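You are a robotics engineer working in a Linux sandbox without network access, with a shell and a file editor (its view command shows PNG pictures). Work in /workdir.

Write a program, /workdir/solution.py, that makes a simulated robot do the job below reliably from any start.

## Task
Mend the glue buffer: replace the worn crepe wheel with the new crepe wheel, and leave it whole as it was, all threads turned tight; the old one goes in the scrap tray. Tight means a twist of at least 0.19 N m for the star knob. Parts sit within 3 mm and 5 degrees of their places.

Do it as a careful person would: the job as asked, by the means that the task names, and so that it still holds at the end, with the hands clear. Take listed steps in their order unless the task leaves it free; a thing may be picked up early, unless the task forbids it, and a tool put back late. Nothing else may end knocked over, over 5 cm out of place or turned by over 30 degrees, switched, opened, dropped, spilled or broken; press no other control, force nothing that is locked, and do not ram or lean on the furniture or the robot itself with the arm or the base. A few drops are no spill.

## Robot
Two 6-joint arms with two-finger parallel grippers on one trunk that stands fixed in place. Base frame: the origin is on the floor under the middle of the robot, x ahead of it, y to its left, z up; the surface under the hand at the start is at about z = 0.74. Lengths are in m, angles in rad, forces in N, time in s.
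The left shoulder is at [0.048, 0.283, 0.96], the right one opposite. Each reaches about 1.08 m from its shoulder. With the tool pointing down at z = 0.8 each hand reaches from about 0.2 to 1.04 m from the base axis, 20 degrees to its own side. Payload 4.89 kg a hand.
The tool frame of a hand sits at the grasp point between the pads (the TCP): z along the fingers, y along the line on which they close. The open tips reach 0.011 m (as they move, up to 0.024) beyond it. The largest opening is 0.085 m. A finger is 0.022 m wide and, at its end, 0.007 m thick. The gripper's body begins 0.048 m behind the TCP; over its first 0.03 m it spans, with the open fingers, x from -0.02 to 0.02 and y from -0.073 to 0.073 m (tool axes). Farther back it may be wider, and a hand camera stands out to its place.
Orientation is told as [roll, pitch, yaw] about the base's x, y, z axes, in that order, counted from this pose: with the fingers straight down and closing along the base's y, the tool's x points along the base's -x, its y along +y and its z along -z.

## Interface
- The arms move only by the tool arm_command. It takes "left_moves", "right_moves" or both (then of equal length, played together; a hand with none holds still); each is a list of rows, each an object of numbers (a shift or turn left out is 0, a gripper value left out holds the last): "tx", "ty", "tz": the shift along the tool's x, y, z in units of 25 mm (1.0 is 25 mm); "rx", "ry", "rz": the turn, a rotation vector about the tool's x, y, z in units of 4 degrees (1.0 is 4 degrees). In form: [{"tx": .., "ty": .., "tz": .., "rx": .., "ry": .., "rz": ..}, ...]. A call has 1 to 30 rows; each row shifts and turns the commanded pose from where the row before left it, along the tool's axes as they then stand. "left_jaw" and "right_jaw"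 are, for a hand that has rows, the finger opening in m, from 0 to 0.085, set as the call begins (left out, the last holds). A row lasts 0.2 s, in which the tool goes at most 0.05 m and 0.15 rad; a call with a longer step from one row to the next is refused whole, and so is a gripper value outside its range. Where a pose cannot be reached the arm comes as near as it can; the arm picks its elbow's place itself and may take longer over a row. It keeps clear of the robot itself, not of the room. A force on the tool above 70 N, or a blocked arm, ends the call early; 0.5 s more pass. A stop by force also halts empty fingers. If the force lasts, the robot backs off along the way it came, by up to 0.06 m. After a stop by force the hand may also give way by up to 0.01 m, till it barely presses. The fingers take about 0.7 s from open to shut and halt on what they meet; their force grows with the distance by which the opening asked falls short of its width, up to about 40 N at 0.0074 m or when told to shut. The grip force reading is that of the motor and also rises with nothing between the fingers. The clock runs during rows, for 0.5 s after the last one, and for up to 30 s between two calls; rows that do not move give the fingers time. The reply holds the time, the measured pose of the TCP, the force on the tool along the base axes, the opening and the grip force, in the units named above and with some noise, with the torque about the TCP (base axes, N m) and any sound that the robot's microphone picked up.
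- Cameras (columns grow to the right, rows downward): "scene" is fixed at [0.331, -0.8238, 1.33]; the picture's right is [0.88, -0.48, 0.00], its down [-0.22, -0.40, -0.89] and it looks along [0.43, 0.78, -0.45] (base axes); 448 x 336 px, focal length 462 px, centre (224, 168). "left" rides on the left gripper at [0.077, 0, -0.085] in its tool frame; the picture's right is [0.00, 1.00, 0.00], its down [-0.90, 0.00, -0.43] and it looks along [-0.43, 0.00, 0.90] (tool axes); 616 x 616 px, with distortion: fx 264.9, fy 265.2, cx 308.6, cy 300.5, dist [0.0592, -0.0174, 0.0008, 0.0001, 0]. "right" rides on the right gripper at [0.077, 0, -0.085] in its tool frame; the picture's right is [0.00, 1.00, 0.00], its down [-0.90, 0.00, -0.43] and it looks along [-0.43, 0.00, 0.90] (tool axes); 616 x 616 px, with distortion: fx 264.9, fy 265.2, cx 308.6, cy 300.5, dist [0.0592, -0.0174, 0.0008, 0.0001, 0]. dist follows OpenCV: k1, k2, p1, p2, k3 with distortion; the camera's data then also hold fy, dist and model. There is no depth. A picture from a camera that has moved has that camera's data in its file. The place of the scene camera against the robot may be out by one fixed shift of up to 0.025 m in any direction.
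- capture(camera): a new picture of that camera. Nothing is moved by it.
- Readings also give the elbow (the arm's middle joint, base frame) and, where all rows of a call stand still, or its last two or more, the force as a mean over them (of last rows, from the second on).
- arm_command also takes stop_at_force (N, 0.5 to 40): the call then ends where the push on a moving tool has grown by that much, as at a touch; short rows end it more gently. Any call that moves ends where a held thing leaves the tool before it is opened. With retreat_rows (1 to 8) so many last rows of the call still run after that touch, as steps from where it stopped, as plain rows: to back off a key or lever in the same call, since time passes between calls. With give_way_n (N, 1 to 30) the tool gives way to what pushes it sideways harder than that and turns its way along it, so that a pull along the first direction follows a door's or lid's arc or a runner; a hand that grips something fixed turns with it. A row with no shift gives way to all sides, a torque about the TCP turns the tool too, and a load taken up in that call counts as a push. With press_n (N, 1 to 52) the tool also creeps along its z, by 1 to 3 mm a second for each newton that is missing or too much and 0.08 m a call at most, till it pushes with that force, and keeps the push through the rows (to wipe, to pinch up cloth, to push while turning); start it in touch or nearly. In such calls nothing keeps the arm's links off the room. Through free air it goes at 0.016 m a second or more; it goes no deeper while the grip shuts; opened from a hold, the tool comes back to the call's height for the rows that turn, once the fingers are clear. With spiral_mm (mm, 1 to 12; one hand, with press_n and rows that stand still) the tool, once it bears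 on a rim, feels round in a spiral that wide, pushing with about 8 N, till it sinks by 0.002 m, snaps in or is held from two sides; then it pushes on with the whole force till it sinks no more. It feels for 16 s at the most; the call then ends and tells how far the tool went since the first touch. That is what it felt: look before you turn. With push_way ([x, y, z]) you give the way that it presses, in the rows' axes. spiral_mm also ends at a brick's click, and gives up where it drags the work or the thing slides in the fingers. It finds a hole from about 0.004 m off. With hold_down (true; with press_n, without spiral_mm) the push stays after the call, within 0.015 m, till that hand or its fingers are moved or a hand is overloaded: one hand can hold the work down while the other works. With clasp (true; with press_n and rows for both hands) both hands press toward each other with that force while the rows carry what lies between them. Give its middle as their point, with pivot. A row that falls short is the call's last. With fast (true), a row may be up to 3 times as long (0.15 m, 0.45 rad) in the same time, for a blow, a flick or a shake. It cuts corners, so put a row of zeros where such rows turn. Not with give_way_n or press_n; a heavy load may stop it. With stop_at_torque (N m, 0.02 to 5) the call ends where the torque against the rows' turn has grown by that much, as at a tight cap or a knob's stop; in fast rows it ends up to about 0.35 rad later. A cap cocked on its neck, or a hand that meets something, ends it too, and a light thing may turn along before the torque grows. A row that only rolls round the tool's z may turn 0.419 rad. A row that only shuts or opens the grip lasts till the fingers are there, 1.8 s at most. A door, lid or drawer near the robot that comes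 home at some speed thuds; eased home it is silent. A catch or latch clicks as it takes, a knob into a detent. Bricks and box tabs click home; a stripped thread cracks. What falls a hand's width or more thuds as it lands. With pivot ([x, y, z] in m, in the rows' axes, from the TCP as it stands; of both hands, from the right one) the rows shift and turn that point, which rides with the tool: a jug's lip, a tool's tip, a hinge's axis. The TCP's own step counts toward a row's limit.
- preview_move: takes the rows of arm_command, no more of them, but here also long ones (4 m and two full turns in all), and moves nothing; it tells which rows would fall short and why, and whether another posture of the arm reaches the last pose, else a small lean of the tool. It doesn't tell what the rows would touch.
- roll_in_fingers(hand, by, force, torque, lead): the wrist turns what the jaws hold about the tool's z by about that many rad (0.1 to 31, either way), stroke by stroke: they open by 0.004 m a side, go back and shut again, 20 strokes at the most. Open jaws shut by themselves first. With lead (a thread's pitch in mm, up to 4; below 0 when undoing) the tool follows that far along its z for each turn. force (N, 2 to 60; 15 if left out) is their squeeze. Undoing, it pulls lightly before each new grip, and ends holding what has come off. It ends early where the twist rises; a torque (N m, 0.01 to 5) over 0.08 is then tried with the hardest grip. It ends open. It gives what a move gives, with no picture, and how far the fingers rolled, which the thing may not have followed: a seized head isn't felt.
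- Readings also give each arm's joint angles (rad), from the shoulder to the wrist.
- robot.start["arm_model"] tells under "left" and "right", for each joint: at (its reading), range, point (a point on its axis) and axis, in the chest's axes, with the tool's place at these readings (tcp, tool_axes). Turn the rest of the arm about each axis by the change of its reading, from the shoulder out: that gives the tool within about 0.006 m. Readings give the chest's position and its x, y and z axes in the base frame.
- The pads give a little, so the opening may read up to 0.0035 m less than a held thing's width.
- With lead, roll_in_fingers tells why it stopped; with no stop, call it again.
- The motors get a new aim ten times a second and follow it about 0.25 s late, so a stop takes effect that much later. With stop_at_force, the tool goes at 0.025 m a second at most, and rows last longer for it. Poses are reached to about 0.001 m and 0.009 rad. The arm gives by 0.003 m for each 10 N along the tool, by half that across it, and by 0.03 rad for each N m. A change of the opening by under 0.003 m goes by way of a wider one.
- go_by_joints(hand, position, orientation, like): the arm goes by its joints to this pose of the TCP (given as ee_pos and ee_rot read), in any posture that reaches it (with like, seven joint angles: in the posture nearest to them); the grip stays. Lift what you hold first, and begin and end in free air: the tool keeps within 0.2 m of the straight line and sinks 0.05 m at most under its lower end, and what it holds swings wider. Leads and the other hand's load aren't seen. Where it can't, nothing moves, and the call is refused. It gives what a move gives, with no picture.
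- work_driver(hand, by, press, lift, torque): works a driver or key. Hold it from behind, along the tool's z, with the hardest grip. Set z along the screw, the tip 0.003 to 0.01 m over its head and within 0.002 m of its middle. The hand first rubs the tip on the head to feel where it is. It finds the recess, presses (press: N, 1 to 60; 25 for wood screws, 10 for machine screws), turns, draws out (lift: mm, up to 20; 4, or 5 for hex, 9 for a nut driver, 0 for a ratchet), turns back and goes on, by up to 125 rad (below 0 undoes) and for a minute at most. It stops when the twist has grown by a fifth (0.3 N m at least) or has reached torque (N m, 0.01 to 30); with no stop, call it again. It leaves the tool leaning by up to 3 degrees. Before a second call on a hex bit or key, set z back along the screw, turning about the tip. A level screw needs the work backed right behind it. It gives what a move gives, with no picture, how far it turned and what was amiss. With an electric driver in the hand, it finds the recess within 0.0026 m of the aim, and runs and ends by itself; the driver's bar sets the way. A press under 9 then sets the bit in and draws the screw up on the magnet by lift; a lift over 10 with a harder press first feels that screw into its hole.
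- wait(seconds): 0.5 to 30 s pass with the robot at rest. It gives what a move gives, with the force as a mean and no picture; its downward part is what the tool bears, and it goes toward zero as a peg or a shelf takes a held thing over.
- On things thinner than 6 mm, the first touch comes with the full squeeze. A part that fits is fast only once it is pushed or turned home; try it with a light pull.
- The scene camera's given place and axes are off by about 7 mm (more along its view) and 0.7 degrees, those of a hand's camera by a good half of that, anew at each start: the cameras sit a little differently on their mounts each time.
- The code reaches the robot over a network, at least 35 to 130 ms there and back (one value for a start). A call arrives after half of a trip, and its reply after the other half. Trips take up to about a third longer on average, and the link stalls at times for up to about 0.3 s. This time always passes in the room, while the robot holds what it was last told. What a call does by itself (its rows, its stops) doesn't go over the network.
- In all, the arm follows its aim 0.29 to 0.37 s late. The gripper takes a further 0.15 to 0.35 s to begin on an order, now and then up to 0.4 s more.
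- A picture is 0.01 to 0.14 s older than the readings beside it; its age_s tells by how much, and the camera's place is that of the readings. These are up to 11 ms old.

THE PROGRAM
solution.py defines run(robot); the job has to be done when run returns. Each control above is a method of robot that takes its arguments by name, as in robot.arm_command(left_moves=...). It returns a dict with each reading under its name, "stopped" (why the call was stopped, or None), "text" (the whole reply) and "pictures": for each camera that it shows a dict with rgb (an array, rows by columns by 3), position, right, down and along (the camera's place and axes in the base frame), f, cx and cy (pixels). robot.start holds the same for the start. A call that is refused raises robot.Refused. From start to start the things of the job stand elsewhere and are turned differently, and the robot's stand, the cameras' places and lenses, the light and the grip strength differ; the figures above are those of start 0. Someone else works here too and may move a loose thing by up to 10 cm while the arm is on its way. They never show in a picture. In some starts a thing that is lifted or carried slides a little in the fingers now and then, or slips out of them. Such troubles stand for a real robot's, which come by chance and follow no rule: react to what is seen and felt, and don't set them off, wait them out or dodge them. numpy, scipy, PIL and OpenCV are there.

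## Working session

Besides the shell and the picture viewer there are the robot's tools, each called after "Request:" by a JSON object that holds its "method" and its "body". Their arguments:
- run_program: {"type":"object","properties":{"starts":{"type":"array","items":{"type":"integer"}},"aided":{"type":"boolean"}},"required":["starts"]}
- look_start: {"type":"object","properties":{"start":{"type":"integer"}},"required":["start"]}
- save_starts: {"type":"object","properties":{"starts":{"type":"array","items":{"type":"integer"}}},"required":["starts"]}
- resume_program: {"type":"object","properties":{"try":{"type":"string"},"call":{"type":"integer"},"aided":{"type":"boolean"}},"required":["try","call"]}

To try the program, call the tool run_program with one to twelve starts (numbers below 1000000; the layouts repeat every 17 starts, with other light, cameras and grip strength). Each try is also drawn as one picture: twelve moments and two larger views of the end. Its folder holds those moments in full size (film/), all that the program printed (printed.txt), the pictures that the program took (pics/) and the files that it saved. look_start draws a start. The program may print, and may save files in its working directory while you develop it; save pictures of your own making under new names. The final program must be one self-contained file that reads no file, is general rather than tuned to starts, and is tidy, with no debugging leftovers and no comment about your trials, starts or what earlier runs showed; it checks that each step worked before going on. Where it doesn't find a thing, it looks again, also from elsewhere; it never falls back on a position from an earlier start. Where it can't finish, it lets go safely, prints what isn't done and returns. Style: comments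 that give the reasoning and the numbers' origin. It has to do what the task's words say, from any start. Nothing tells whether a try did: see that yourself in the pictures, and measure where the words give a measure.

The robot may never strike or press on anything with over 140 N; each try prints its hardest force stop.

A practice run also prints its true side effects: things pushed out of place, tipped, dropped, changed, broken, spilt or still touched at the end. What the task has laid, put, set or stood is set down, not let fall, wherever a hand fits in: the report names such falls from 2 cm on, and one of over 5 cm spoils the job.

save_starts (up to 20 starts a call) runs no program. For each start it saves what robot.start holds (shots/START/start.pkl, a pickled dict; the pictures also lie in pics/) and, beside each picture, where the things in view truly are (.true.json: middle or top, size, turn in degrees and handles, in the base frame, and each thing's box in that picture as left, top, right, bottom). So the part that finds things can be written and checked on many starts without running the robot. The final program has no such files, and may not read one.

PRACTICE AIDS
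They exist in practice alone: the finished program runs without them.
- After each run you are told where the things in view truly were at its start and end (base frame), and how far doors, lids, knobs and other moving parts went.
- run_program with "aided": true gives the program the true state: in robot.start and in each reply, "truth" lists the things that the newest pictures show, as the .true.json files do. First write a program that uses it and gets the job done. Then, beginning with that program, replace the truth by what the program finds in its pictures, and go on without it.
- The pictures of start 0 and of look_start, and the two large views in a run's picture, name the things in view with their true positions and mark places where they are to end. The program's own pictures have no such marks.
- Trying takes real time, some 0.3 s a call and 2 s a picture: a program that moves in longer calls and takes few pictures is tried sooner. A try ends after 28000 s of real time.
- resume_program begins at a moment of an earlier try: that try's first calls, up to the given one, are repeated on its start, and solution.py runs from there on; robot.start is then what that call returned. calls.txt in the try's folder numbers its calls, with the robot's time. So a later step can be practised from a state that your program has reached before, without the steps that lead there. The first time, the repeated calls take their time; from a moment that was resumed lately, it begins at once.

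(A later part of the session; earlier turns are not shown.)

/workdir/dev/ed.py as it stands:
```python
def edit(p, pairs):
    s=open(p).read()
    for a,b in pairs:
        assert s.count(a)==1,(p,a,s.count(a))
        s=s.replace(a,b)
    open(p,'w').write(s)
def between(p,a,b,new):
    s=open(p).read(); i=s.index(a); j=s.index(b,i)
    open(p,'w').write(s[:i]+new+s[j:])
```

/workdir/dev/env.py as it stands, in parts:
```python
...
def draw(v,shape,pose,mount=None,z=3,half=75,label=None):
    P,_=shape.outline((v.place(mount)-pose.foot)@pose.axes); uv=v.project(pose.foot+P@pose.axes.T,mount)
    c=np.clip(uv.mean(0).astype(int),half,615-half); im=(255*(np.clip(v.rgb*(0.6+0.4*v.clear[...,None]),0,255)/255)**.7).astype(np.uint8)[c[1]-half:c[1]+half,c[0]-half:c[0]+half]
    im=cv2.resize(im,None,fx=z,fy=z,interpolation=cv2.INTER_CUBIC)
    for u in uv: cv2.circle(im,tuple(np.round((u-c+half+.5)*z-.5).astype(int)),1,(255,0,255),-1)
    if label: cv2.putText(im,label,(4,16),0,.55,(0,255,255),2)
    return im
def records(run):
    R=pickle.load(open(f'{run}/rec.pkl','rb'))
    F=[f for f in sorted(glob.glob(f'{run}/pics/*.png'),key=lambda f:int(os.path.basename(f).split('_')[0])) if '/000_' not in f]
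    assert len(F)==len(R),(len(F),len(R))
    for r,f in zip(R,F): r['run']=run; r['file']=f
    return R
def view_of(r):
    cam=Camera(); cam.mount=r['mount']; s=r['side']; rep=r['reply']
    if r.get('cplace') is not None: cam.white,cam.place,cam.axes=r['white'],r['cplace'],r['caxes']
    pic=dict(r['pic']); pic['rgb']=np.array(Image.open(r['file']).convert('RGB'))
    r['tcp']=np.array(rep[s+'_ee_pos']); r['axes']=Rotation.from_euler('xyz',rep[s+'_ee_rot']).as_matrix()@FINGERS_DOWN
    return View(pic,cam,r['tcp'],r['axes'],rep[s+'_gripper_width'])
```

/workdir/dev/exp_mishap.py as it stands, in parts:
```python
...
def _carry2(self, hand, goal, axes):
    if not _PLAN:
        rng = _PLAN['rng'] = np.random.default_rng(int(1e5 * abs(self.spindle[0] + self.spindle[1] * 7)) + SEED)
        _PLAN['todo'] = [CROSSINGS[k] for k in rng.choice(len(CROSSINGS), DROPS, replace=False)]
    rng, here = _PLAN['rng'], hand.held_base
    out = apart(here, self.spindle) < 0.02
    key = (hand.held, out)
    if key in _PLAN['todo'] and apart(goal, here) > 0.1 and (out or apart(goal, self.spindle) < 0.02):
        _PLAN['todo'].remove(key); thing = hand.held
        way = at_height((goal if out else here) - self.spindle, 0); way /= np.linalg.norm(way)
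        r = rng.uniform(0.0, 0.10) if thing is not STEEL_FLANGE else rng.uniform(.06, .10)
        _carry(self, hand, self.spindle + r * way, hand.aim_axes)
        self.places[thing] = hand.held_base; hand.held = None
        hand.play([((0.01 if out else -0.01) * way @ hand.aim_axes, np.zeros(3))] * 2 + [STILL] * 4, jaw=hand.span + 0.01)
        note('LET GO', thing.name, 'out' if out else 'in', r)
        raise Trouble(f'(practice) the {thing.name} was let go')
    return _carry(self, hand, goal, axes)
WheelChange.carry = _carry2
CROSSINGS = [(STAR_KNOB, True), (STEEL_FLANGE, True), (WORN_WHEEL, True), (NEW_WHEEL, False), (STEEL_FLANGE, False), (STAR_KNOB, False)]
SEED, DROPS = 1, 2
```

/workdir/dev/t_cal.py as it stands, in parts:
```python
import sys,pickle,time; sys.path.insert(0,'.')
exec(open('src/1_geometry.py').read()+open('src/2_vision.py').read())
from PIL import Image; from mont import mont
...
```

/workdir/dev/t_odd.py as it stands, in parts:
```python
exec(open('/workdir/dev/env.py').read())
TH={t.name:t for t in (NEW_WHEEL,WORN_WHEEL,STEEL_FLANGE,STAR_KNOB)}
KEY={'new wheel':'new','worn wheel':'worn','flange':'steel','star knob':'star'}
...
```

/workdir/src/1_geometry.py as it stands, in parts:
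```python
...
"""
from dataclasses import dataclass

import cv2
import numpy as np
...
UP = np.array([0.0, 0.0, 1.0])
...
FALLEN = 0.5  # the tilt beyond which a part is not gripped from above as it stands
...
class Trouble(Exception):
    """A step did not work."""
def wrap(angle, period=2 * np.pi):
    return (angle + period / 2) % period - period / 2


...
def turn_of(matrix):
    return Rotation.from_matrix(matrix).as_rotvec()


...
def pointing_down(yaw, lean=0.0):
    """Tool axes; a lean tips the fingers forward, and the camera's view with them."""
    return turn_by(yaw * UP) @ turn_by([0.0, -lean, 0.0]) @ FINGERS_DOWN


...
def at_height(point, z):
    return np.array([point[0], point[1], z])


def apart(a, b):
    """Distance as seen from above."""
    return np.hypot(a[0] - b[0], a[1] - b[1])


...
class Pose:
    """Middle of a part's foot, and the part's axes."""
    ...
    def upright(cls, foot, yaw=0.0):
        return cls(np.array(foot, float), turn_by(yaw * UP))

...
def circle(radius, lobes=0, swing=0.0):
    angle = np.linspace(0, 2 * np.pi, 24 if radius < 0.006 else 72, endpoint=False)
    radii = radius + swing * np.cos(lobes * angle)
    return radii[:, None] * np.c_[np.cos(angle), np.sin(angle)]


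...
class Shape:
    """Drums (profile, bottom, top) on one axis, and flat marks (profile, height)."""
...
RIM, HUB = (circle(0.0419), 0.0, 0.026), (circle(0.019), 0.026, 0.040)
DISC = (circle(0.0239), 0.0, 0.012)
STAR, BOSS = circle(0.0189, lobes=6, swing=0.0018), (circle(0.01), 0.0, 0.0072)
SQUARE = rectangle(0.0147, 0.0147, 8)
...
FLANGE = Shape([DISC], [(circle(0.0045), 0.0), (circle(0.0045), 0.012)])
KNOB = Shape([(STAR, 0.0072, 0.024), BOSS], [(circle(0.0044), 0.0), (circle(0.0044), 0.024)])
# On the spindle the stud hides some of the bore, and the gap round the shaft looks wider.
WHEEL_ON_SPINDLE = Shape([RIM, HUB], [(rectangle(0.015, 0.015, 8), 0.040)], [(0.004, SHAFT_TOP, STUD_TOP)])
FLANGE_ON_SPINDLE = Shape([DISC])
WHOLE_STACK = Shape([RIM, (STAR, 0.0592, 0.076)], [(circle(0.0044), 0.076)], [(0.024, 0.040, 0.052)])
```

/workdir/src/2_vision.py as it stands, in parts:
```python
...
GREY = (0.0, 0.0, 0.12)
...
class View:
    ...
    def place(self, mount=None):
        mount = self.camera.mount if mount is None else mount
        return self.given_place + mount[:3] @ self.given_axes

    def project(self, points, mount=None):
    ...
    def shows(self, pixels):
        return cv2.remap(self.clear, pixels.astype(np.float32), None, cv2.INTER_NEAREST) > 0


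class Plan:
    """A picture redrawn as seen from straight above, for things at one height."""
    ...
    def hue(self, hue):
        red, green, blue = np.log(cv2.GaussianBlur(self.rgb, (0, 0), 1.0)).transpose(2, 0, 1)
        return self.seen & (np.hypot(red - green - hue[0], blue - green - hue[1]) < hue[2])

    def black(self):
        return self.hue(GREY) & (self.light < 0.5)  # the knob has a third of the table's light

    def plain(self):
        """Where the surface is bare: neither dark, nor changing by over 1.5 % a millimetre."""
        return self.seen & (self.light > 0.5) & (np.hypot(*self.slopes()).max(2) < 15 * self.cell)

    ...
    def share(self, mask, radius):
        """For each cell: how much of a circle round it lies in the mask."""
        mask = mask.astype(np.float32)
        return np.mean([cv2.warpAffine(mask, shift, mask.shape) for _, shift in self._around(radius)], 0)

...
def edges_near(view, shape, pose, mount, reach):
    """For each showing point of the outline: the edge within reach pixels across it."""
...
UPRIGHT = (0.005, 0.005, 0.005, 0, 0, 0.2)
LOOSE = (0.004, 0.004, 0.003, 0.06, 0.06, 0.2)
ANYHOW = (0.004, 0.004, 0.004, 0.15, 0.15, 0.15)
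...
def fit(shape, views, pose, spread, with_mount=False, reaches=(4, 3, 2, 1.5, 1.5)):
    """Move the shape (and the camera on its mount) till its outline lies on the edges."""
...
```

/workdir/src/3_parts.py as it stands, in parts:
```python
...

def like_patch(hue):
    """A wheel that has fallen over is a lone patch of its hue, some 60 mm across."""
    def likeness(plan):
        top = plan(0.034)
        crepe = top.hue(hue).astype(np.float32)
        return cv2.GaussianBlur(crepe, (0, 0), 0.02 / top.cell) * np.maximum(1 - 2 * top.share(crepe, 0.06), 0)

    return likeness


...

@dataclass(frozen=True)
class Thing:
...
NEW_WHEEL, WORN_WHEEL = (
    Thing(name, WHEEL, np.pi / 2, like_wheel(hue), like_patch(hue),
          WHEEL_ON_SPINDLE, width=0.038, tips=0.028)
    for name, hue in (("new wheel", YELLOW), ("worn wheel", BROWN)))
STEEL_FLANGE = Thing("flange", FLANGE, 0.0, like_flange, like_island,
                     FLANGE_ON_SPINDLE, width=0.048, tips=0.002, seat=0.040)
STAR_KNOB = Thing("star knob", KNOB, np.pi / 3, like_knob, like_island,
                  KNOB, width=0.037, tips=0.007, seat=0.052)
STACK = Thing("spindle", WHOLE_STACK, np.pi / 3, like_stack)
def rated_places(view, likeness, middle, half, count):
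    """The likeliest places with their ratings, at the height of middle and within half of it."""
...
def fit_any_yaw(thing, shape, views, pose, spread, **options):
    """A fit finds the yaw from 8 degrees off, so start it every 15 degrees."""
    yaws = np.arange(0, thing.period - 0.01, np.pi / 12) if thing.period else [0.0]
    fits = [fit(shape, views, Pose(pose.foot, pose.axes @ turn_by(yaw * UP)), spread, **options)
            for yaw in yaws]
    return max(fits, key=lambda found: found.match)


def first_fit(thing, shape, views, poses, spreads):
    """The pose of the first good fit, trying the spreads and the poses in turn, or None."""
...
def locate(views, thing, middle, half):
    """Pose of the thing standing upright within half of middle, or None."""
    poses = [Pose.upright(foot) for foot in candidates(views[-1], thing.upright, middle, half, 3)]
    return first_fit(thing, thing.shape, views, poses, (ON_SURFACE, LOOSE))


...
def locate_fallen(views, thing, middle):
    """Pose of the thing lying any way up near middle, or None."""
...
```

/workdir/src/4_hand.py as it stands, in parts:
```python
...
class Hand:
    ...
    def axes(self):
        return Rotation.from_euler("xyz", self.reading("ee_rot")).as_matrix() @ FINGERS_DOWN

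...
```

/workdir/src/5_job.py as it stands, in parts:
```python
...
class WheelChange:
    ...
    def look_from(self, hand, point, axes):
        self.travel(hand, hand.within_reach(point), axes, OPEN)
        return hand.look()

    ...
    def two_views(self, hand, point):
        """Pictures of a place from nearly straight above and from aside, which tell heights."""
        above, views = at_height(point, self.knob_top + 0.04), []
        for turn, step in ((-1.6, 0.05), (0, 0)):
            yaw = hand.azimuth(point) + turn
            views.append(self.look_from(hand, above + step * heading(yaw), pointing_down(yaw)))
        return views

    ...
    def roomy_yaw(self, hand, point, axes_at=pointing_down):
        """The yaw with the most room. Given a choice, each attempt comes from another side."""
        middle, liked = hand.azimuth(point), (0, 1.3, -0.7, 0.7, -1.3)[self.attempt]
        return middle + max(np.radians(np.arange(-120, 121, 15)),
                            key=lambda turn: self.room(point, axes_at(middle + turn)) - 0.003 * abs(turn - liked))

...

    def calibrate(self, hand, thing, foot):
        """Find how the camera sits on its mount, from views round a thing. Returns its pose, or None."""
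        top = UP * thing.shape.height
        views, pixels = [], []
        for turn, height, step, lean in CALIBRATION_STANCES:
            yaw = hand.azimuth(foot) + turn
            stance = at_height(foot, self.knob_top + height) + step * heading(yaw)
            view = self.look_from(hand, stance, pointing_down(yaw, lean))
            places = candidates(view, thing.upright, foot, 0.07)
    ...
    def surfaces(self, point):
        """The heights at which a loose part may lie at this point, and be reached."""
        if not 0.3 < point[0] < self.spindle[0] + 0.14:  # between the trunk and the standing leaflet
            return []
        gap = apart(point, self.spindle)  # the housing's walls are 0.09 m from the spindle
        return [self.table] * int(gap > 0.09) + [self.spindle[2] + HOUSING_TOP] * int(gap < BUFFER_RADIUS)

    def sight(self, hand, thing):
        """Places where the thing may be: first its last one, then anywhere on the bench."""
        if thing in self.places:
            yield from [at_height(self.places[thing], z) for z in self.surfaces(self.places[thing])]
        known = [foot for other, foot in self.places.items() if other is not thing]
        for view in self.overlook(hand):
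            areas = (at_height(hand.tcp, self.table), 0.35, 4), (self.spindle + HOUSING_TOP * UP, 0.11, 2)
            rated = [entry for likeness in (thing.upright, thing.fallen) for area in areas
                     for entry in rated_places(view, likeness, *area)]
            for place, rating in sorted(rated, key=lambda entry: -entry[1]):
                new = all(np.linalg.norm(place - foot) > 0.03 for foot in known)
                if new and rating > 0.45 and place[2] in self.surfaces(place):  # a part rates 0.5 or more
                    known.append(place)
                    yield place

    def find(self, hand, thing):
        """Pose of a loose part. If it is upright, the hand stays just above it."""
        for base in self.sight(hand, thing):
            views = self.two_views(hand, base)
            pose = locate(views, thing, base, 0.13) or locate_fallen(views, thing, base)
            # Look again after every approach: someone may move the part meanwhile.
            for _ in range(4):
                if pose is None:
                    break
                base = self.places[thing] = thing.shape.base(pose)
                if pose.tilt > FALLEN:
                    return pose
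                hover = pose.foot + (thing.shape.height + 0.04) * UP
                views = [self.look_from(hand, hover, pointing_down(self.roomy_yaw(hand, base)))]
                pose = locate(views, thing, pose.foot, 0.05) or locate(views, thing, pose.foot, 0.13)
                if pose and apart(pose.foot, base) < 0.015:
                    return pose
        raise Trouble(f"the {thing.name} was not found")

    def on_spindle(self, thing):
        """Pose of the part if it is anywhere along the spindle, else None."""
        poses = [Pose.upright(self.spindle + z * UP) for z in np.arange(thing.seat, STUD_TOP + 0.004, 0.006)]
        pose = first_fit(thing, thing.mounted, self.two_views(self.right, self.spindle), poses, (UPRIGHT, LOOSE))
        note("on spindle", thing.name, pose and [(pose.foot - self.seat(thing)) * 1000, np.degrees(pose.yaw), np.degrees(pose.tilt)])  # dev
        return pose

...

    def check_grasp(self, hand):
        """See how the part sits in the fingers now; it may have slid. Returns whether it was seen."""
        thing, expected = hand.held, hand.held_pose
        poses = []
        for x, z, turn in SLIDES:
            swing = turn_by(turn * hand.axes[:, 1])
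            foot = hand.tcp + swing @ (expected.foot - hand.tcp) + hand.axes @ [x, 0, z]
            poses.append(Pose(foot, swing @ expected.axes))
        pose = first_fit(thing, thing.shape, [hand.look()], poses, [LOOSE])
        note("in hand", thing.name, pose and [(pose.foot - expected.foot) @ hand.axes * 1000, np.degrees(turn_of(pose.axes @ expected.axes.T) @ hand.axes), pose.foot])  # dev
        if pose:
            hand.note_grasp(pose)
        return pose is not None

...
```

```bash
cd /workdir && cat > dev/t_star.py <<'EOF'
exec(open('/workdir/dev/env.py').read())
rows=[]; ims=[]
for run in sorted(glob.glob('runs/020_*')):
    R=records(run)
    cal=[r for r in R if 'calibrate' in r['where'] and r['side']=='right']
    last=[r for r in R if r['spindle'] is not None and r['side']=='right'][0]
    for r in cal: r['mount']=last['mount']
    V=[view_of(r) for r in cal]
    f=fit_any_yaw(STACK,WHOLE_STACK,V,Pose.upright(last['spindle']),UPRIGHT)
    S=Shape([(STAR,0.0592,0.076)])
    for v in V:
        pts,pix,ac,w=edges_near(v,S,f.pose,None,4)
        k=(abs(pts[:,2]-.076)<1e-6)&(w>.5)
        P=f.pose.foot+pts[k]@f.pose.axes.T; rad=pts[k]*[1,1,0]; rad/=np.linalg.norm(rad,axis=1)[:,None]
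        u0=v.project(P); u1=v.project(P+0.001*rad@f.pose.axes.T)
        d=((pix[k]-u0)*ac[k]).sum(1)/((u1-u0)*ac[k]).sum(1)
        eye=(v.place()-f.pose.foot)@f.pose.axes
        far=((eye-pts[k])*rad).sum(1)<0
        rows+=[(np.degrees(np.arctan2(p[1],p[0]))%60,np.hypot(*p[:2])*1000+x,fa) for p,x,fa in zip(pts[k],d,far)]
    if len(ims)<3: ims.append(draw(V[3],WHOLE_STACK,f.pose,z=4,half=60))
rows=np.array(rows)
for a in range(0,60,5):
    m=abs(wrap(rows[:,0]-a,60))<1
    print(a,*[f'{np.median(rows[m&(rows[:,2]==fa),1]):.2f} ({(m&(rows[:,2]==fa)).sum()})' for fa in (1,0)],f'model {18.9+1.8*np.cos(np.radians(6*a)):.2f}')
for run in sorted(glob.glob('runs/020_*'))[:3]:
    r=[r for r in records(run) if r['held']=='star knob'][-1]; v=view_of(r)
    pose=Pose(r['tcp']+r['axes']@r['grasp'][0],r['axes']@r['grasp'][1])
    p=first_fit(STAR_KNOB,KNOB,[v],[pose],[LOOSE]); ims.append(draw(v,KNOB,p,z=4,half=60))
Image.fromarray(np.vstack([np.hstack(ims[:3]),np.hstack(ims[3:])])).save('a.png')
EOF
OMP_NUM_THREADS=1 python dev/t_star.py
```

```text
0 20.82 (276) 20.87 (108) model 20.70
5 20.49 (284) 20.50 (104) model 20.46
10 19.82 (290) 19.67 (91) model 19.80
15 18.91 (300) 18.83 (92) model 18.90
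20 17.97 (294) 17.64 (96) model 18.00
25 17.32 (282) 17.19 (105) model 17.34
30 17.07 (272) 17.04 (107) model 17.10
35 17.32 (271) 17.12 (105) model 17.34
40 17.98 (274) 17.65 (106) model 18.00
45 18.94 (278) 18.67 (102) model 18.90
50 19.82 (276) 19.89 (113) model 19.80
55 20.50 (277) 20.64 (113) model 20.46
```

View /workdir/a.png

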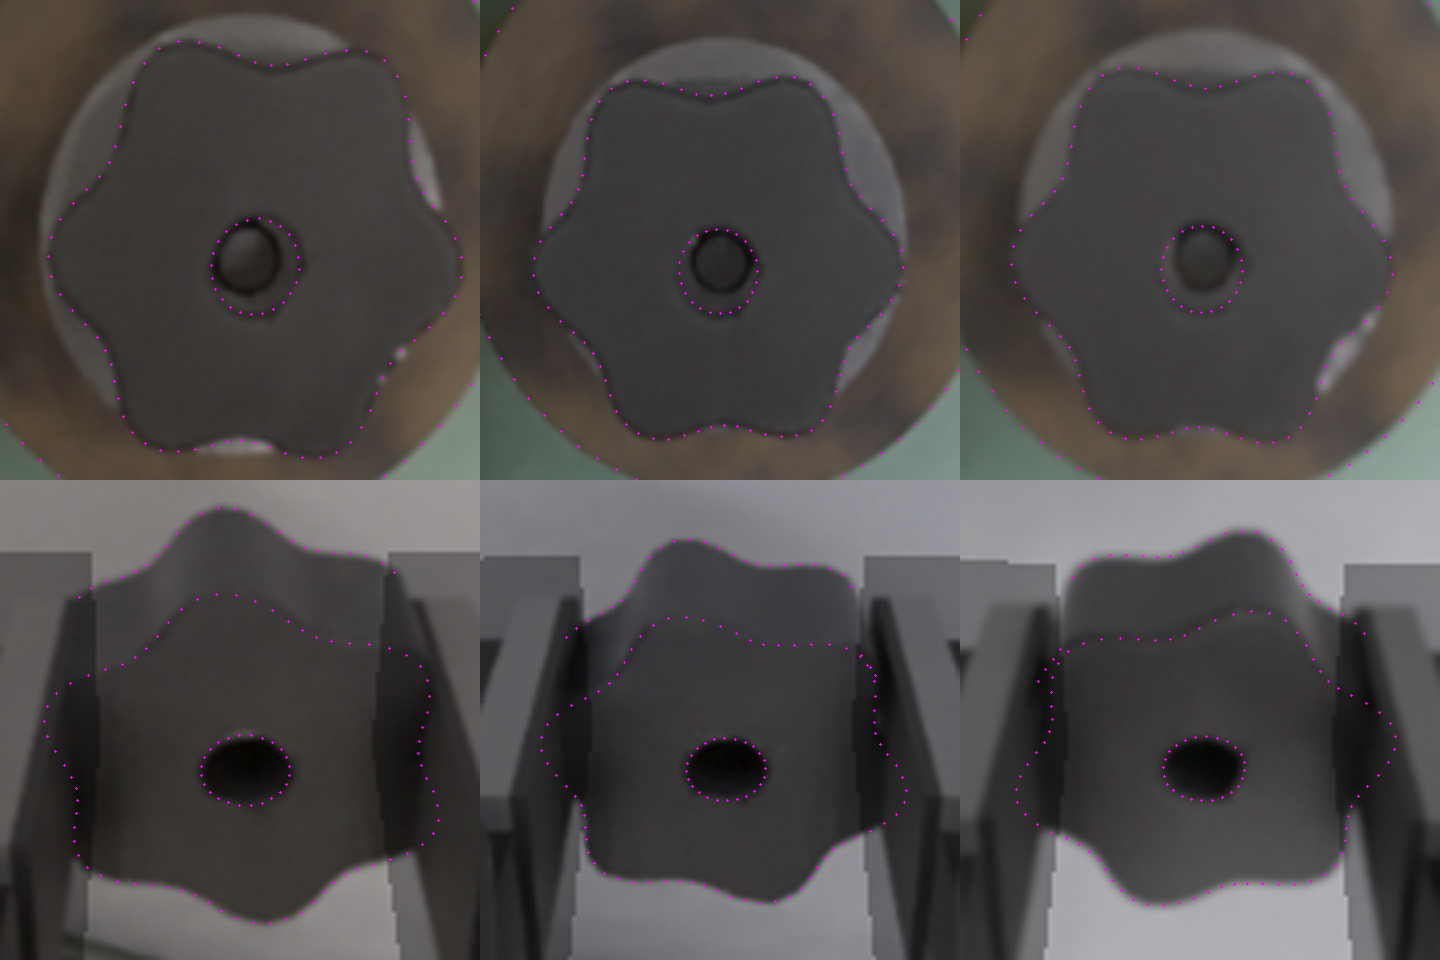

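```bash
cd /workdir && cat > dev/t_star2.py <<'EOF'
exec(open('/workdir/dev/env.py').read())
C=[]
for run in sorted(glob.glob('runs/020_*')+glob.glob('runs/016_*')):
    for r in records(run):
        if r['held']=='star knob' and 'check_grasp' in r['where'] and r['grasp'][1][2,2]<-.99:
            v=view_of(r); T=[t for t in r['truth'] if t['name'].startswith('star')]
            if not T: continue
            pose=Pose(r['tcp']+r['axes']@r['grasp'][0],r['axes']@r['grasp'][1])
            p=first_fit(STAR_KNOB,KNOB,[v],[pose],[LOOSE])
            if p and np.linalg.norm(p.foot-pose.foot)<.003: C.append((v,pose,p,r['axes'],np.array(T[0]['centre'])-.012*UP))
print(len(C),'truth - expected',np.mean([(t-e.foot)@ax for v,e,p,ax,t in C],0)*1000)
for r0,sw,z0,bore in [(18.9,1.8,7.2,4.4),(18.9,1.9,7.2,4.4),(18.7,1.9,7.2,4.4),(18.9,1.9,8,4.4),(18.8,1.9,7.6,4.4),(18.9,1.9,7.6,4.2),(18.7,1.9,7.6,4.2),(18.8,1.9,7.2,4.2),(18.6,1.9,7.2,4.2)]:
    S=Shape([(circle(r0/1e3,6,sw/1e3),z0/1e3,.024),(circle(.01),0,z0/1e3)],[(circle(.0044),0),(circle(bore/1e3),.024)])
    F=[fit(S,[v],p,LOOSE) for v,e,p,ax,t in C]
    D=np.array([np.r_[(f.pose.foot-e.foot)@ax*1000,np.degrees(turn_of(f.pose.axes[:,:]@Pose.upright(e.foot,f.pose.yaw).axes.T)@ax)[:2]] for f,(v,e,p,ax,t) in zip(F,C)])
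    res=[]
    for f,(v,*_) in zip(F,C):
        pts,pix,ac,w=edges_near(v,S,f.pose,None,1.5); m=((v.project(f.pose.foot+pts@f.pose.axes.T)-pix)*ac).sum(1); res.append(np.median(abs(m[w>.3])))
    print(r0,sw,z0,bore,D.mean(0),D.std(0),np.mean([f.match for f in F]).round(3),np.mean(res).round(3))
EOF
OMP_NUM_THREADS=1 python dev/t_star2.py
```

```text
27 truth - expected [-0.06 -0.05  0.05]
18.9 1.8 7.2 4.4 [-1.14  0.06  1.3  -0.05  0.33] [0.33 0.17 0.28 0.68 0.74] 0.842 0.181
18.9 1.9 7.2 4.4 [-1.14  0.06  1.3  -0.05  0.37] [0.33 0.18 0.25 0.68 0.76] 0.84 0.166
18.7 1.9 7.2 4.4 [-0.55  0.05  0.55 -0.02  0.3 ] [0.33 0.19 0.27 0.73 0.8 ] 0.832 0.175
18.9 1.9 8 4.4 [-0.16  0.06  0.45 -0.05  0.83] [0.33 0.17 0.27 0.64 0.74] 0.848 0.125
18.8 1.9 7.6 4.4 [-0.35  0.05  0.5  -0.03  0.59] [0.33 0.18 0.27 0.67 0.78] 0.839 0.145
18.9 1.9 7.6 4.2 [-0.81  0.04  0.97  0.01  0.16] [0.29 0.17 0.25 0.64 0.63] 0.848 0.164
18.7 1.9 7.6 4.2 [-0.21  0.05  0.21 -0.04  0.13] [0.3  0.18 0.27 0.64 0.65] 0.852 0.178
18.8 1.9 7.2 4.2 [-0.99  0.07  1.01 -0.08 -0.11] [0.31 0.18 0.27 0.69 0.66] 0.853 0.211
18.6 1.9 7.2 4.2 [-0.41  0.06  0.26 -0.08 -0.18] [0.3  0.19 0.29 0.71 0.67] 0.846 0.22
```

```bash
cd /workdir && sed -i 's/^for r0,sw,z0,bore in .*/for r0,sw,z0,bore in [(18.9,1.9,8,4.3),(18.8,1.9,8,4.3),(18.8,1.9,8,4.4),(18.9,1.9,8.4,4.3),(18.9,1.9,8.4,4.2),(19,1.9,8.4,4.3),(18.8,2.0,8,4.3)]:/' dev/t_star2.py && OMP_NUM_THREADS=1 python dev/t_star2.py
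```

```text
27 truth - expected [-0.06 -0.05  0.05]
18.9 1.9 8 4.3 [-0.22  0.04  0.48 -0.    0.66] [0.29 0.16 0.24 0.58 0.66] 0.858 0.121
18.8 1.9 8 4.3 [ 0.08  0.04  0.1  -0.02  0.65] [0.3  0.17 0.25 0.61 0.67] 0.853 0.129
18.8 1.9 8 4.4 [ 0.13  0.05  0.07 -0.04  0.8 ] [0.34 0.18 0.28 0.66 0.77] 0.844 0.135
18.9 1.9 8.4 4.3 [ 0.27  0.04  0.05 -0.    0.87] [0.3  0.15 0.26 0.53 0.64] 0.861 0.122
18.9 1.9 8.4 4.2 [0.18 0.02 0.11 0.09 0.65] [0.27 0.15 0.23 0.51 0.6 ] 0.86 0.122
19 1.9 8.4 4.3 [-0.03  0.03  0.43  0.03  0.88] [0.29 0.14 0.25 0.51 0.63] 0.866 0.121
18.8 2.0 8 4.3 [0.08 0.02 0.1  0.03 0.68] [0.29 0.18 0.24 0.61 0.68] 0.854 0.179
```

```bash
cd /workdir && python - <<'EOF'
exec(open('dev/ed.py').read())
edit('src/1_geometry.py',[("STAR, BOSS = circle(0.0189, lobes=6, swing=0.0018), (circle(0.01), 0.0, 0.0072)","STAR, BOSS = circle(0.0189, lobes=6, swing=0.0019), (circle(0.01), 0.0, 0.0083)"),
("KNOB = Shape([(STAR, 0.0072, 0.024), BOSS], [(circle(0.0044), 0.0), (circle(0.0044), 0.024)])","KNOB = Shape([(STAR, 0.0083, 0.024), BOSS], [(circle(0.0043), 0.0), (circle(0.0043), 0.024)])"),
("WHOLE_STACK = Shape([RIM, (STAR, 0.0592, 0.076)], [(circle(0.0044), 0.076)]","WHOLE_STACK = Shape([RIM, (STAR, 0.0603, 0.076)], [(circle(0.0043), 0.076)]")])
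between('src/3_parts.py','def like_patch','@dataclass(frozen=True)','''def like_patch(mask_of, size):
    """A part that has fallen over is a lone patch of its colour, of about this half-width."""
    def likeness(plan):
        top = plan(1.7 * size)
        boss = np.ones((int(0.022 / top.cell) | 1,) * 2)  # the knob's brass leaves a hole that wide
        mask = cv2.morphologyEx(mask_of(top).astype(np.float32), cv2.MORPH_CLOSE, boss)
        return cv2.GaussianBlur(mask, (0, 0), size / top.cell) * np.maximum(1 - 2 * top.share(mask, 3 * size), 0)

    return likeness


def like_island(plan):
    """Steel has no colour of its own: the flange on its edge is a blot on a bare surface."""
    top = plan(0.015)
    plain = top.plain()
    blot = cv2.GaussianBlur((top.seen & ~plain).astype(np.float32), (0, 0), 0.01 / top.cell)
    return blot * top.share(plain, 0.036) ** 2


''')
edit('src/3_parts.py',[("like_patch(hue),\n          WHEEL_ON_SPINDLE,","like_patch(partial(Plan.hue, hue=hue), 0.02),\n          WHEEL_ON_SPINDLE,"),
("like_knob, like_island","like_knob, like_patch(Plan.black, 0.011)")])
edit('src/1_geometry.py',[("from dataclasses import dataclass\n","from dataclasses import dataclass\nfrom functools import partial\n")])
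between('src/5_job.py','    def find(self','    def on_spindle(','''    def find(self, hand, thing):
        """Pose of a loose part, seen from just above it; the hand stays there."""
        for base in self.sight(hand, thing):
            views = self.two_views(hand, base)
            pose = locate(views, thing, base, 0.13) or locate_fallen(views, thing, base)
            # Look again after every approach: someone may move the part meanwhile.
            for _ in range(4):
                if pose is None:
                    break
                base = thing.shape.base(pose)
                top = at_height(base, pose.foot[2] + (thing.shape.points @ pose.axes[2]).max())
                close = self.look_from(hand, top + 0.04 * UP, pointing_down(self.roomy_yaw(hand, base)))
                if pose.tilt > FALLEN:
                    pose = first_fit(thing, thing.shape, [views[0], close], [pose], [ANYHOW])
                else:
                    pose = locate([close], thing, pose.foot, 0.05) or locate([close], thing, pose.foot, 0.13)
                if pose and apart(thing.shape.base(pose), base) < 0.015:
                    self.places[thing] = thing.shape.base(pose)
                    return pose
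        raise Trouble(f"the {thing.name} was not found")

''')
EOF
cat > dev/t_cand2.py <<'EOF'
exec(open('/workdir/dev/t_odd.py').read().split("if __name__")[0])
# overlook pictures of mishap runs: rank of the true knob / flange among the ratings
for run in sorted(glob.glob(sys.argv[1])):
    R=records(run); n=0
    for r in R:
        if r['spindle'] is None or not ('overlook' in r['where'] or r.get('target')=='overlook') or r['side']!='right': continue
        v=view_of(r); sp=r['spindle']
        for th in (STAR_KNOB,STEEL_FLANGE):
            T=[t for t in r['truth'] if t['name'].startswith(KEY[th.name]) and .7<t['centre'][2]<.87]
            if not T: continue
            t=T[0]; c=np.array(t['centre'])
            if c[2]<.8 and not 25<t['tilt']<(155 if th is STEEL_FLANGE else 181): continue
            n+=1
            if n>4: continue
            areas=(at_height(r['tcp'],.74),.35,4),(at_height(sp,.826),.11,2)
            rated=sorted([e for l in (th.upright,th.fallen) for a in areas for e in rated_places(v,l,*a)],key=lambda e:-e[1])
            rated=[(p,s) for p,s in rated if .3<p[0]<sp[0]+.14 and (apart(p,sp)>.09 if p[2]<.8 else apart(p,sp)<.12)]
            print(run[-11:],f'{th.name:10s}',t['tilt'],'H' if c[2]>.8 else 'T',' '.join(('*' if apart(p,c)<.025 and abs(p[2]-c[2])<.04 else '')+f"{s:.2f}" for p,s in rated[:7]))
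EOF
OMP_NUM_THREADS=1 python dev/t_cand2.py 'runs/020_*' & OMP_NUM_THREADS=1 python dev/t_cand2.py 'runs/019_*' > /tmp/o2; wait; cat /tmp/o2
```

```text
020_start23 star knob  44 T *0.85 0.50 0.49 0.38 0.32 0.23 *0.21
020_start23 star knob  44 T *0.85 0.83 0.53 0.40 0.32 *0.25 0.01
020_start23 star knob  44 T *0.83 0.70 *0.56 0.55 0.39 0.39 0.01
020_start23 star knob  44 T *0.86 *0.83 0.76 0.53 0.38 0.38 0.24
020_start27 star knob  180 T *0.78 0.50 0.48 0.37 0.27 0.24 0.22
020_start27 star knob  180 T *0.72 0.50 0.46 0.44 0.28 0.25 *0.24
020_start27 star knob  180 T 0.61 0.46 0.44 *0.40 0.39 0.26 0.25
020_start27 star knob  180 T *0.83 0.63 0.50 0.34 0.31 0.29 0.25
020_start29 star knob  90 T 0.62 0.60 0.36 0.26 0.20 0.14 0.08
020_start29 star knob  90 T 0.69 0.55 0.50 0.45 0.44 0.27 0.23
020_start29 star knob  90 T *0.56 0.56 0.53 0.50 0.49 0.30 0.28
020_start32 star knob  180 H 0.49 0.45 *0.40 0.39 0.34 0.32 0.29
020_start32 star knob  180 H 0.58 0.54 0.44 *0.43 0.28 0.24 0.14
020_start32 star knob  180 H 0.65 0.54 0.43 0.40 0.30 0.28 0.24
020_start32 star knob  180 H *0.67 0.56 0.35 *0.20 0.15 0.09 0.03
019_start23 star knob  90 T 0.53 *0.49 0.48 0.44 *0.28 0.24 0.24
019_start23 star knob  90 T 0.60 *0.54 0.53 0.48 0.45 0.30 0.24
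019_start23 star knob  90 T 0.70 *0.53 0.43 0.39 0.36 *0.22 0.20
019_start27 star knob  90 T *0.82 0.52 0.49 0.46 0.41 0.41 0.25
019_start27 star knob  90 T 0.52 0.48 0.45 0.43 0.31 0.27 0.23
019_start27 star knob  90 T *0.72 0.64 0.52 0.45 *0.44 0.40 0.26
019_start28 star knob  180 T 0.70 *0.66 *0.29 0.17 0.14 0.03 0.01
019_start28 star knob  180 T 0.54 0.48 *0.47 0.21 0.20 *0.18 0.18
019_start28 star knob  180 T 0.53 0.51 0.50 0.41 0.31 0.27 0.27
019_start29 star knob  180 T 0.62 0.46 *0.24 0.23 0.20 0.15 0.08
019_start29 star knob  180 T *0.80 0.60 0.59 0.57 0.50 0.26 0.25
019_start29 star knob  180 T *0.81 0.62 0.54 0.47 0.38 0.31 0.29
019_start30 star knob  180 T *0.77 0.55 0.31 0.25 0.22 *0.11 0.09
019_start30 star knob  180 T *0.80 0.56 0.44 0.42 0.40 0.29 0.24
019_start30 star knob  180 T 0.64 *0.51 0.48 0.46 0.39 0.31 0.28
019_start31 star knob  44 T 0.83 *0.80 *0.77 0.34 0.22 0.09 0.06
019_start31 star knob  44 T *0.92 *0.80 0.53 0.47 0.40 0.24 0.19
019_start31 star knob  44 T *0.81 0.56 0.52 0.46 0.43 0.42 0.30
019_start32 star knob  90 T *0.69 0.48 0.47 0.39 0.32 0.25 0.21
019_start32 star knob  90 T *0.78 0.51 0.47 0.46 0.25 0.23 0.14
019_start32 star knob  90 T *0.77 0.64 0.60 0.46 0.46 *0.44 0.29
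```

```bash
cd /workdir && cat > dev/t_cand3.py <<'EOF'
exec(open('/workdir/dev/t_odd.py').read().split("if __name__")[0])
ims=[]
for run in ['runs/019_start29','runs/019_start28','runs/020_start32','runs/020_start27','runs/019_start23','runs/020_start29']:
    R=records(run); n=0
    for r in R:
        if r['spindle'] is None or not ('overlook' in r['where'] or r.get('target')=='overlook') or r['side']!='right': continue
        T=[t for t in r['truth'] if t['name'].startswith('star') and .7<t['centre'][2]<.87]
        if not T or n>=3: continue
        n+=1; c=np.array(T[0]['centre']); v=view_of(r)
        p=Plan(v,c,.07,(.826 if c[2]>.8 else .74)+.019,.001)
        a=np.clip(p.rgb*150,0,255).astype(np.uint8); b=a.copy(); b[p.light<.5]=(255,0,0); b[p.black()]=(0,0,255); b[~p.seen]=0
        ims.append(np.hstack([a,b])[::-1])
while len(ims)%3: ims.append(ims[0]*0)
Image.fromarray(np.vstack([np.hstack(ims[i:i+3]) for i in range(0,len(ims),3)])).resize((1269,1269)).save('a.png')
EOF
OMP_NUM_THREADS=1 python dev/t_cand3.py
```

```text
(no output)
```

View /workdir/a.png

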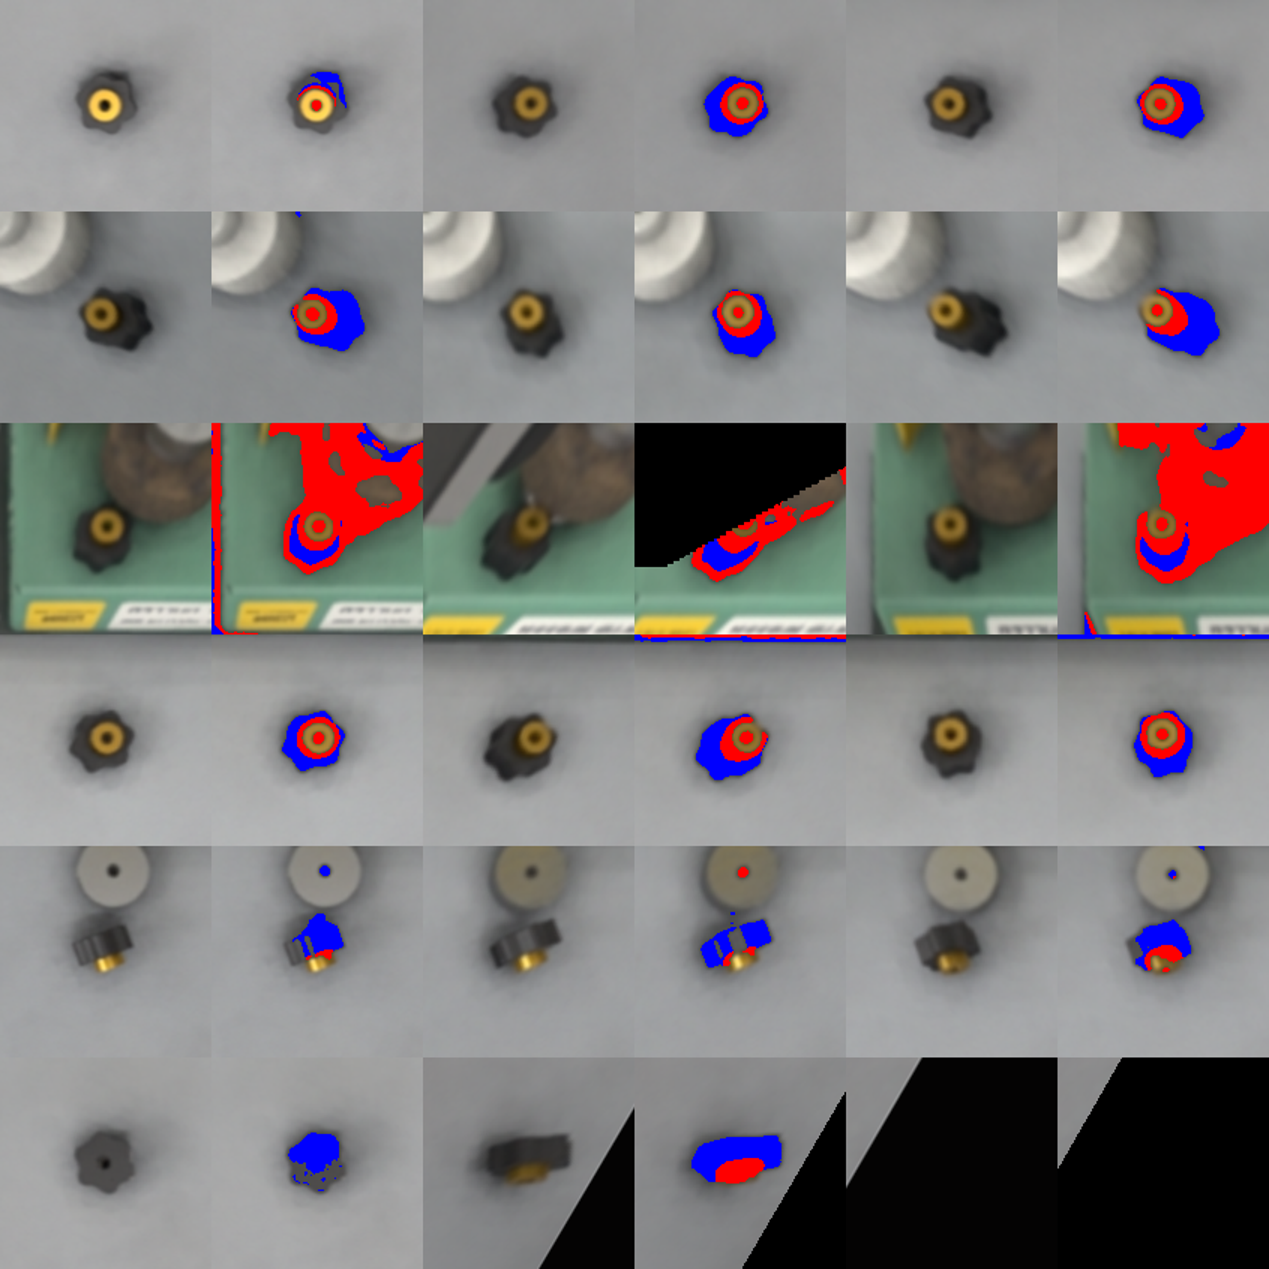

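```bash
cd /workdir && cat > dev/t_light.py <<'EOF'
exec(open('/workdir/dev/env.py').read())
for run in sorted(glob.glob('runs/020_*')+glob.glob('runs/016_*')+glob.glob('runs/014_*')):
    try: R=records(run)
    except Exception as e: continue
    rows=[]
    for r in R:
        T=[t for t in r['truth'] if t['name'].startswith('star') and t['tilt']<3]
        if not T or r['held']=='star knob' or r['side']!='right': continue
        c=np.array(T[0]['centre'])
        if apart(c,r['reply']['right_ee_pos'])>.2: continue
        v=view_of(r); p=Plan(v,c,.04,c[2]+.012,.001); d=np.hypot(*(p.points-c)[...,:2].transpose(2,0,1))
        top=(d>7e-3)&(d<.013)
        if not p.seen[top].all(): continue
        h=np.log(p.rgb[top].mean(0)); ring=(d>.027)&(d<.032)&p.seen
        rows.append((np.median(p.light[top]),np.hypot(h[0]-h[1],h[2]-h[1]),np.percentile(p.light[ring],30) if c[2]<.8 else np.nan))
    rows=np.array(rows)
    print(run[-11:],len(rows),'top light',rows[:,0].min().round(2),rows[:,0].max().round(2),'hue max',rows[:,1].max().round(2),'table ring min',np.nanmin(np.r_[rows[:,2],9]).round(2))
EOF
OMP_NUM_THREADS=1 python dev/t_light.py
```

```text
014_start10 18 top light 0.31 0.64 hue max 0.04 table ring min 0.56
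014_start11 19 top light 0.3 0.56 hue max 0.04 table ring min 0.55
014_start13 21 top light 0.28 0.47 hue max 0.05 table ring min 0.58
014_start14 18 top light 0.31 0.52 hue max 0.06 table ring min 0.67
014_start15 20 top light 0.25 0.6 hue max 0.27 table ring min 0.63
014_start16 20 top light 0.3 0.66 hue max 0.04 table ring min 0.68
014_start17 29 top light 0.29 0.59 hue max 0.05 table ring min 0.68
/014_start2 18 top light 0.29 0.56 hue max 0.08 table ring min 0.59
/014_start3 19 top light 0.28 0.62 hue max 0.08 table ring min 0.6
/014_start4 19 top light 0.28 0.59 hue max 0.06 table ring min 0.59
/014_start5 18 top light 0.27 0.58 hue max 0.05 table ring min 0.69
/014_start9 22 top light 0.32 0.55 hue max 0.06 table ring min 0.61
016_start17 22 top light 0.29 0.59 hue max 0.09 table ring min 0.66
016_start18 20 top light 0.29 0.55 hue max 0.2 table ring min 0.54
016_start19 21 top light 0.26 0.6 hue max 0.05 table ring min 0.7
016_start20 20 top light 0.3 0.6 hue max 0.19 table ring min 0.65
016_start21 19 top light 0.3 0.63 hue max 0.09 table ring min 0.48
016_start22 19 top light 0.26 0.56 hue max 0.05 table ring min 0.57
020_start23 19 top light 0.27 0.61 hue max 0.06 table ring min 0.65
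020_start24 27 top light 0.26 0.56 hue max 0.14 table ring min 0.54
020_start25 26 top light 0.26 0.6 hue max 0.05 table ring min 0.6
020_start26 31 top light 0.28 0.53 hue max 0.06 table ring min 0.62
020_start27 23 top light 0.29 0.58 hue max 0.05 table ring min 0.64
020_start28 10 top light 0.35 0.57 hue max 0.04 table ring min 9.0
020_start29 21 top light 0.3 0.57 hue max 0.05 table ring min 0.67
020_start30 29 top light 0.29 0.57 hue max 0.05 table ring min 0.54
020_start31 28 top light 0.3 0.68 hue max 0.06 table ring min 0.67
020_start32 9 top light 0.32 0.62 hue max 0.04 table ring min 9.0
```

```bash
cd /workdir && grep -n -A3 'def dark' dev/src_v2/2_vision.py; grep -n -A8 'def like_knob\|def like_stack' dev/src_v2/3_parts.py
```

```text
95:    def dark(self):
96-        return self.seen & (self.light < 0.5)  # the knob has a third of the table's light
97-
98-    def slopes(self):
21:def like_knob(plan):
22-    top = plan(0.024)
23-    black = top.dark() & top.hue(GREY)
24-    return top.share(black, 0.012) * top.share(top.seen & ~black, 0.026) * (1 + top.roundness(0.0042)) / 2
25-
26-
27:def like_stack(plan):
28-    knob, wheel, housing = plan(0.076), plan(0.026), plan(HOUSING_TOP)
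29-    return (knob.share(knob.dark() & knob.hue(GREY), 0.010) * (0.2 + knob.roundness(0.0042))
30-            * wheel.roundness(0.042) * (0.5 + housing.share(housing.hue(GREEN), 0.06)))
31-
32-
33-@dataclass(frozen=True)
34-class Thing:
35-    name: str
```

```bash
cd /workdir && cat > dev/t_light2.py <<'EOF'
exec(open('/workdir/dev/env.py').read())
from multiprocessing import Pool
def old(self): return self.hue(GREY) & (self.light < 0.5)
def rel(k):
    def f(self):
        around=cv2.morphologyEx(self.light,cv2.MORPH_CLOSE,np.ones((int(0.06/self.cell)|1,)*2))
        return self.hue(GREY) & (self.light < np.maximum(k*around,.5))
    return f
def rel2(k):
    def f(self):
        around=cv2.dilate(cv2.blur(self.light,(9,9)),np.ones((int(0.06/self.cell)|1,)*2))
        return self.hue(GREY) & (self.light < k*around)
    return f
def ab(k): return lambda self: self.hue(GREY) & (self.light < k)
VAR={'old':old,'abs.6':ab(.6),'abs.7':ab(.7),'rel.6':rel(.6),'rel.7':rel(.7),'dil.6':rel2(.6),'dil.66':rel2(.66)}
def job(run):
    try: R=records(run)
    except Exception as e: return []
    rows=[]
    for r in R:
        T=[t for t in r['truth'] if t['name'].startswith('star') and t['tilt']<3]
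        if not T or r['held']=='star knob' or r['side']!='right': continue
        c=np.array(T[0]['centre']); stack='calibrate' in r['where'] or r is R[0]
        if not stack and (c[2]>.85 or apart(c,r['reply']['right_ee_pos'])>.15): continue
        v=view_of(r)
        if not v.shows(v.project(c+.012*UP)[None,None])[0,0]: continue
        foot=c-UP*(.064 if stack else .012); out=[]
        for name,f in VAR.items():
            Plan.black=f
            p,s=next(rated_places(v,like_stack if stack else like_knob,foot,.35 if r is R[0] else .07,1))
            out.append(s if apart(p,c)<(.02 if r is R[0] else .012) else -s)
        rows.append([stack+(r is R[0])]+out)
    return rows
with Pool(8) as P: rows=np.array(sum(P.map(job,sorted(glob.glob('runs/020_*')+glob.glob('runs/016_*')+glob.glob('runs/014_*'))),[]))
for kind in (0,1,2):
    A=rows[rows[:,0]==kind,1:]; print('kind',kind,len(A))
    for k,name in enumerate(VAR): print(f'  {name:7s} wrong {(A[:,k]<0).sum()} below.1 {((A[:,k]>=0)&(A[:,k]<.1)).sum()}',np.percentile(A[:,k],[0,2,10,50]))
EOF
nproc; OMP_NUM_THREADS=1 python dev/t_light2.py
```

```text
2
Still running in the background as job /tmp/bash_jobs.1000/7682bab270c7 (pid 5499).
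```

```bash
cat /tmp/bash_jobs.1000/7682bab270c7/std{out,err}
```

```text
2
kind 0 248
  old     wrong 17 below.1 3 [-0.52 -0.48  0.22  0.78]
  abs.6   wrong 16 below.1 0 [-0.52 -0.48  0.5   0.77]
  abs.7   wrong 32 below.1 0 [-0.49 -0.46 -0.36  0.67]
  rel.6   wrong 11 below.1 0 [-0.52 -0.48  0.55  0.79]
  rel.7   wrong 11 below.1 0 [-0.51 -0.48  0.56  0.75]
  dil.6   wrong 11 below.1 0 [-0.52 -0.49  0.52  0.78]
  dil.66  wrong 15 below.1 0 [-0.51 -0.48  0.56  0.73]
kind 1 196
  old     wrong 5 below.1 9 [-0.33 -0.03  0.18  0.73]
  abs.6   wrong 1 below.1 1 [-0.33  0.25  0.34  0.74]
  abs.7   wrong 1 below.1 0 [-0.33  0.26  0.4   0.75]
  rel.6   wrong 1 below.1 0 [-0.33  0.26  0.4   0.75]
  rel.7   wrong 1 below.1 0 [-0.33  0.26  0.4   0.75]
  dil.6   wrong 1 below.1 0 [-0.33  0.26  0.4   0.75]
  dil.66  wrong 1 below.1 0 [-0.33  0.26  0.4   0.75]
kind 2 28
  old     wrong 0 below.1 0 [0.43 0.44 0.51 0.67]
  abs.6   wrong 0 below.1 0 [0.43 0.44 0.51 0.67]
  abs.7   wrong 0 below.1 0 [0.43 0.44 0.51 0.67]
  rel.6   wrong 0 below.1 0 [0.43 0.44 0.51 0.67]
  rel.7   wrong 0 below.1 0 [0.43 0.44 0.51 0.67]
  dil.6   wrong 0 below.1 0 [0.43 0.44 0.51 0.59]
  dil.66  wrong 0 below.1 0 [0.43 0.44 0.51 0.65]
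```

```bash
cd /workdir && python - <<'EOF'
exec(open('dev/ed.py').read())
between('src/2_vision.py','    def black(self)','    def plain(self)','''    def black(self):
        """The knob has a third of the table's light, and two thirds where it glints."""
        around = cv2.morphologyEx(self.light, cv2.MORPH_CLOSE, np.ones((int(0.06 / self.cell) | 1,) * 2))
        return self.hue(GREY) & (self.light < np.maximum(0.7 * around, 0.5))

''')
edit('src/5_job.py',[("rating > 0.45 and place[2] in self.surfaces(place):  # a part rates 0.5 or more","rating > 0.35 and place[2] in self.surfaces(place):  # a part rates 0.4 or more")])
edit('dev/exp_mishap.py',[("r = rng.uniform(0.0, 0.10) if thing is not STEEL_FLANGE else rng.uniform(.06, .10)","r = rng.uniform(0.02, 0.07) if thing is STAR_KNOB else rng.uniform(.07, .09) if thing is STEEL_FLANGE else rng.uniform(.07, .10)"),
("SEED, DROPS = 1, 2","SEED, DROPS = 2, 3"),
("(STEEL_FLANGE, False), (STAR_KNOB, False)]","(STAR_KNOB, False)][1:]"),
("0.01 if out else -0.01","0.03 if out else -0.01")])
EOF
./build.sh dev && cat dev/exp_mishap.py >> solution.py
```

```text
1339 solution.py
```

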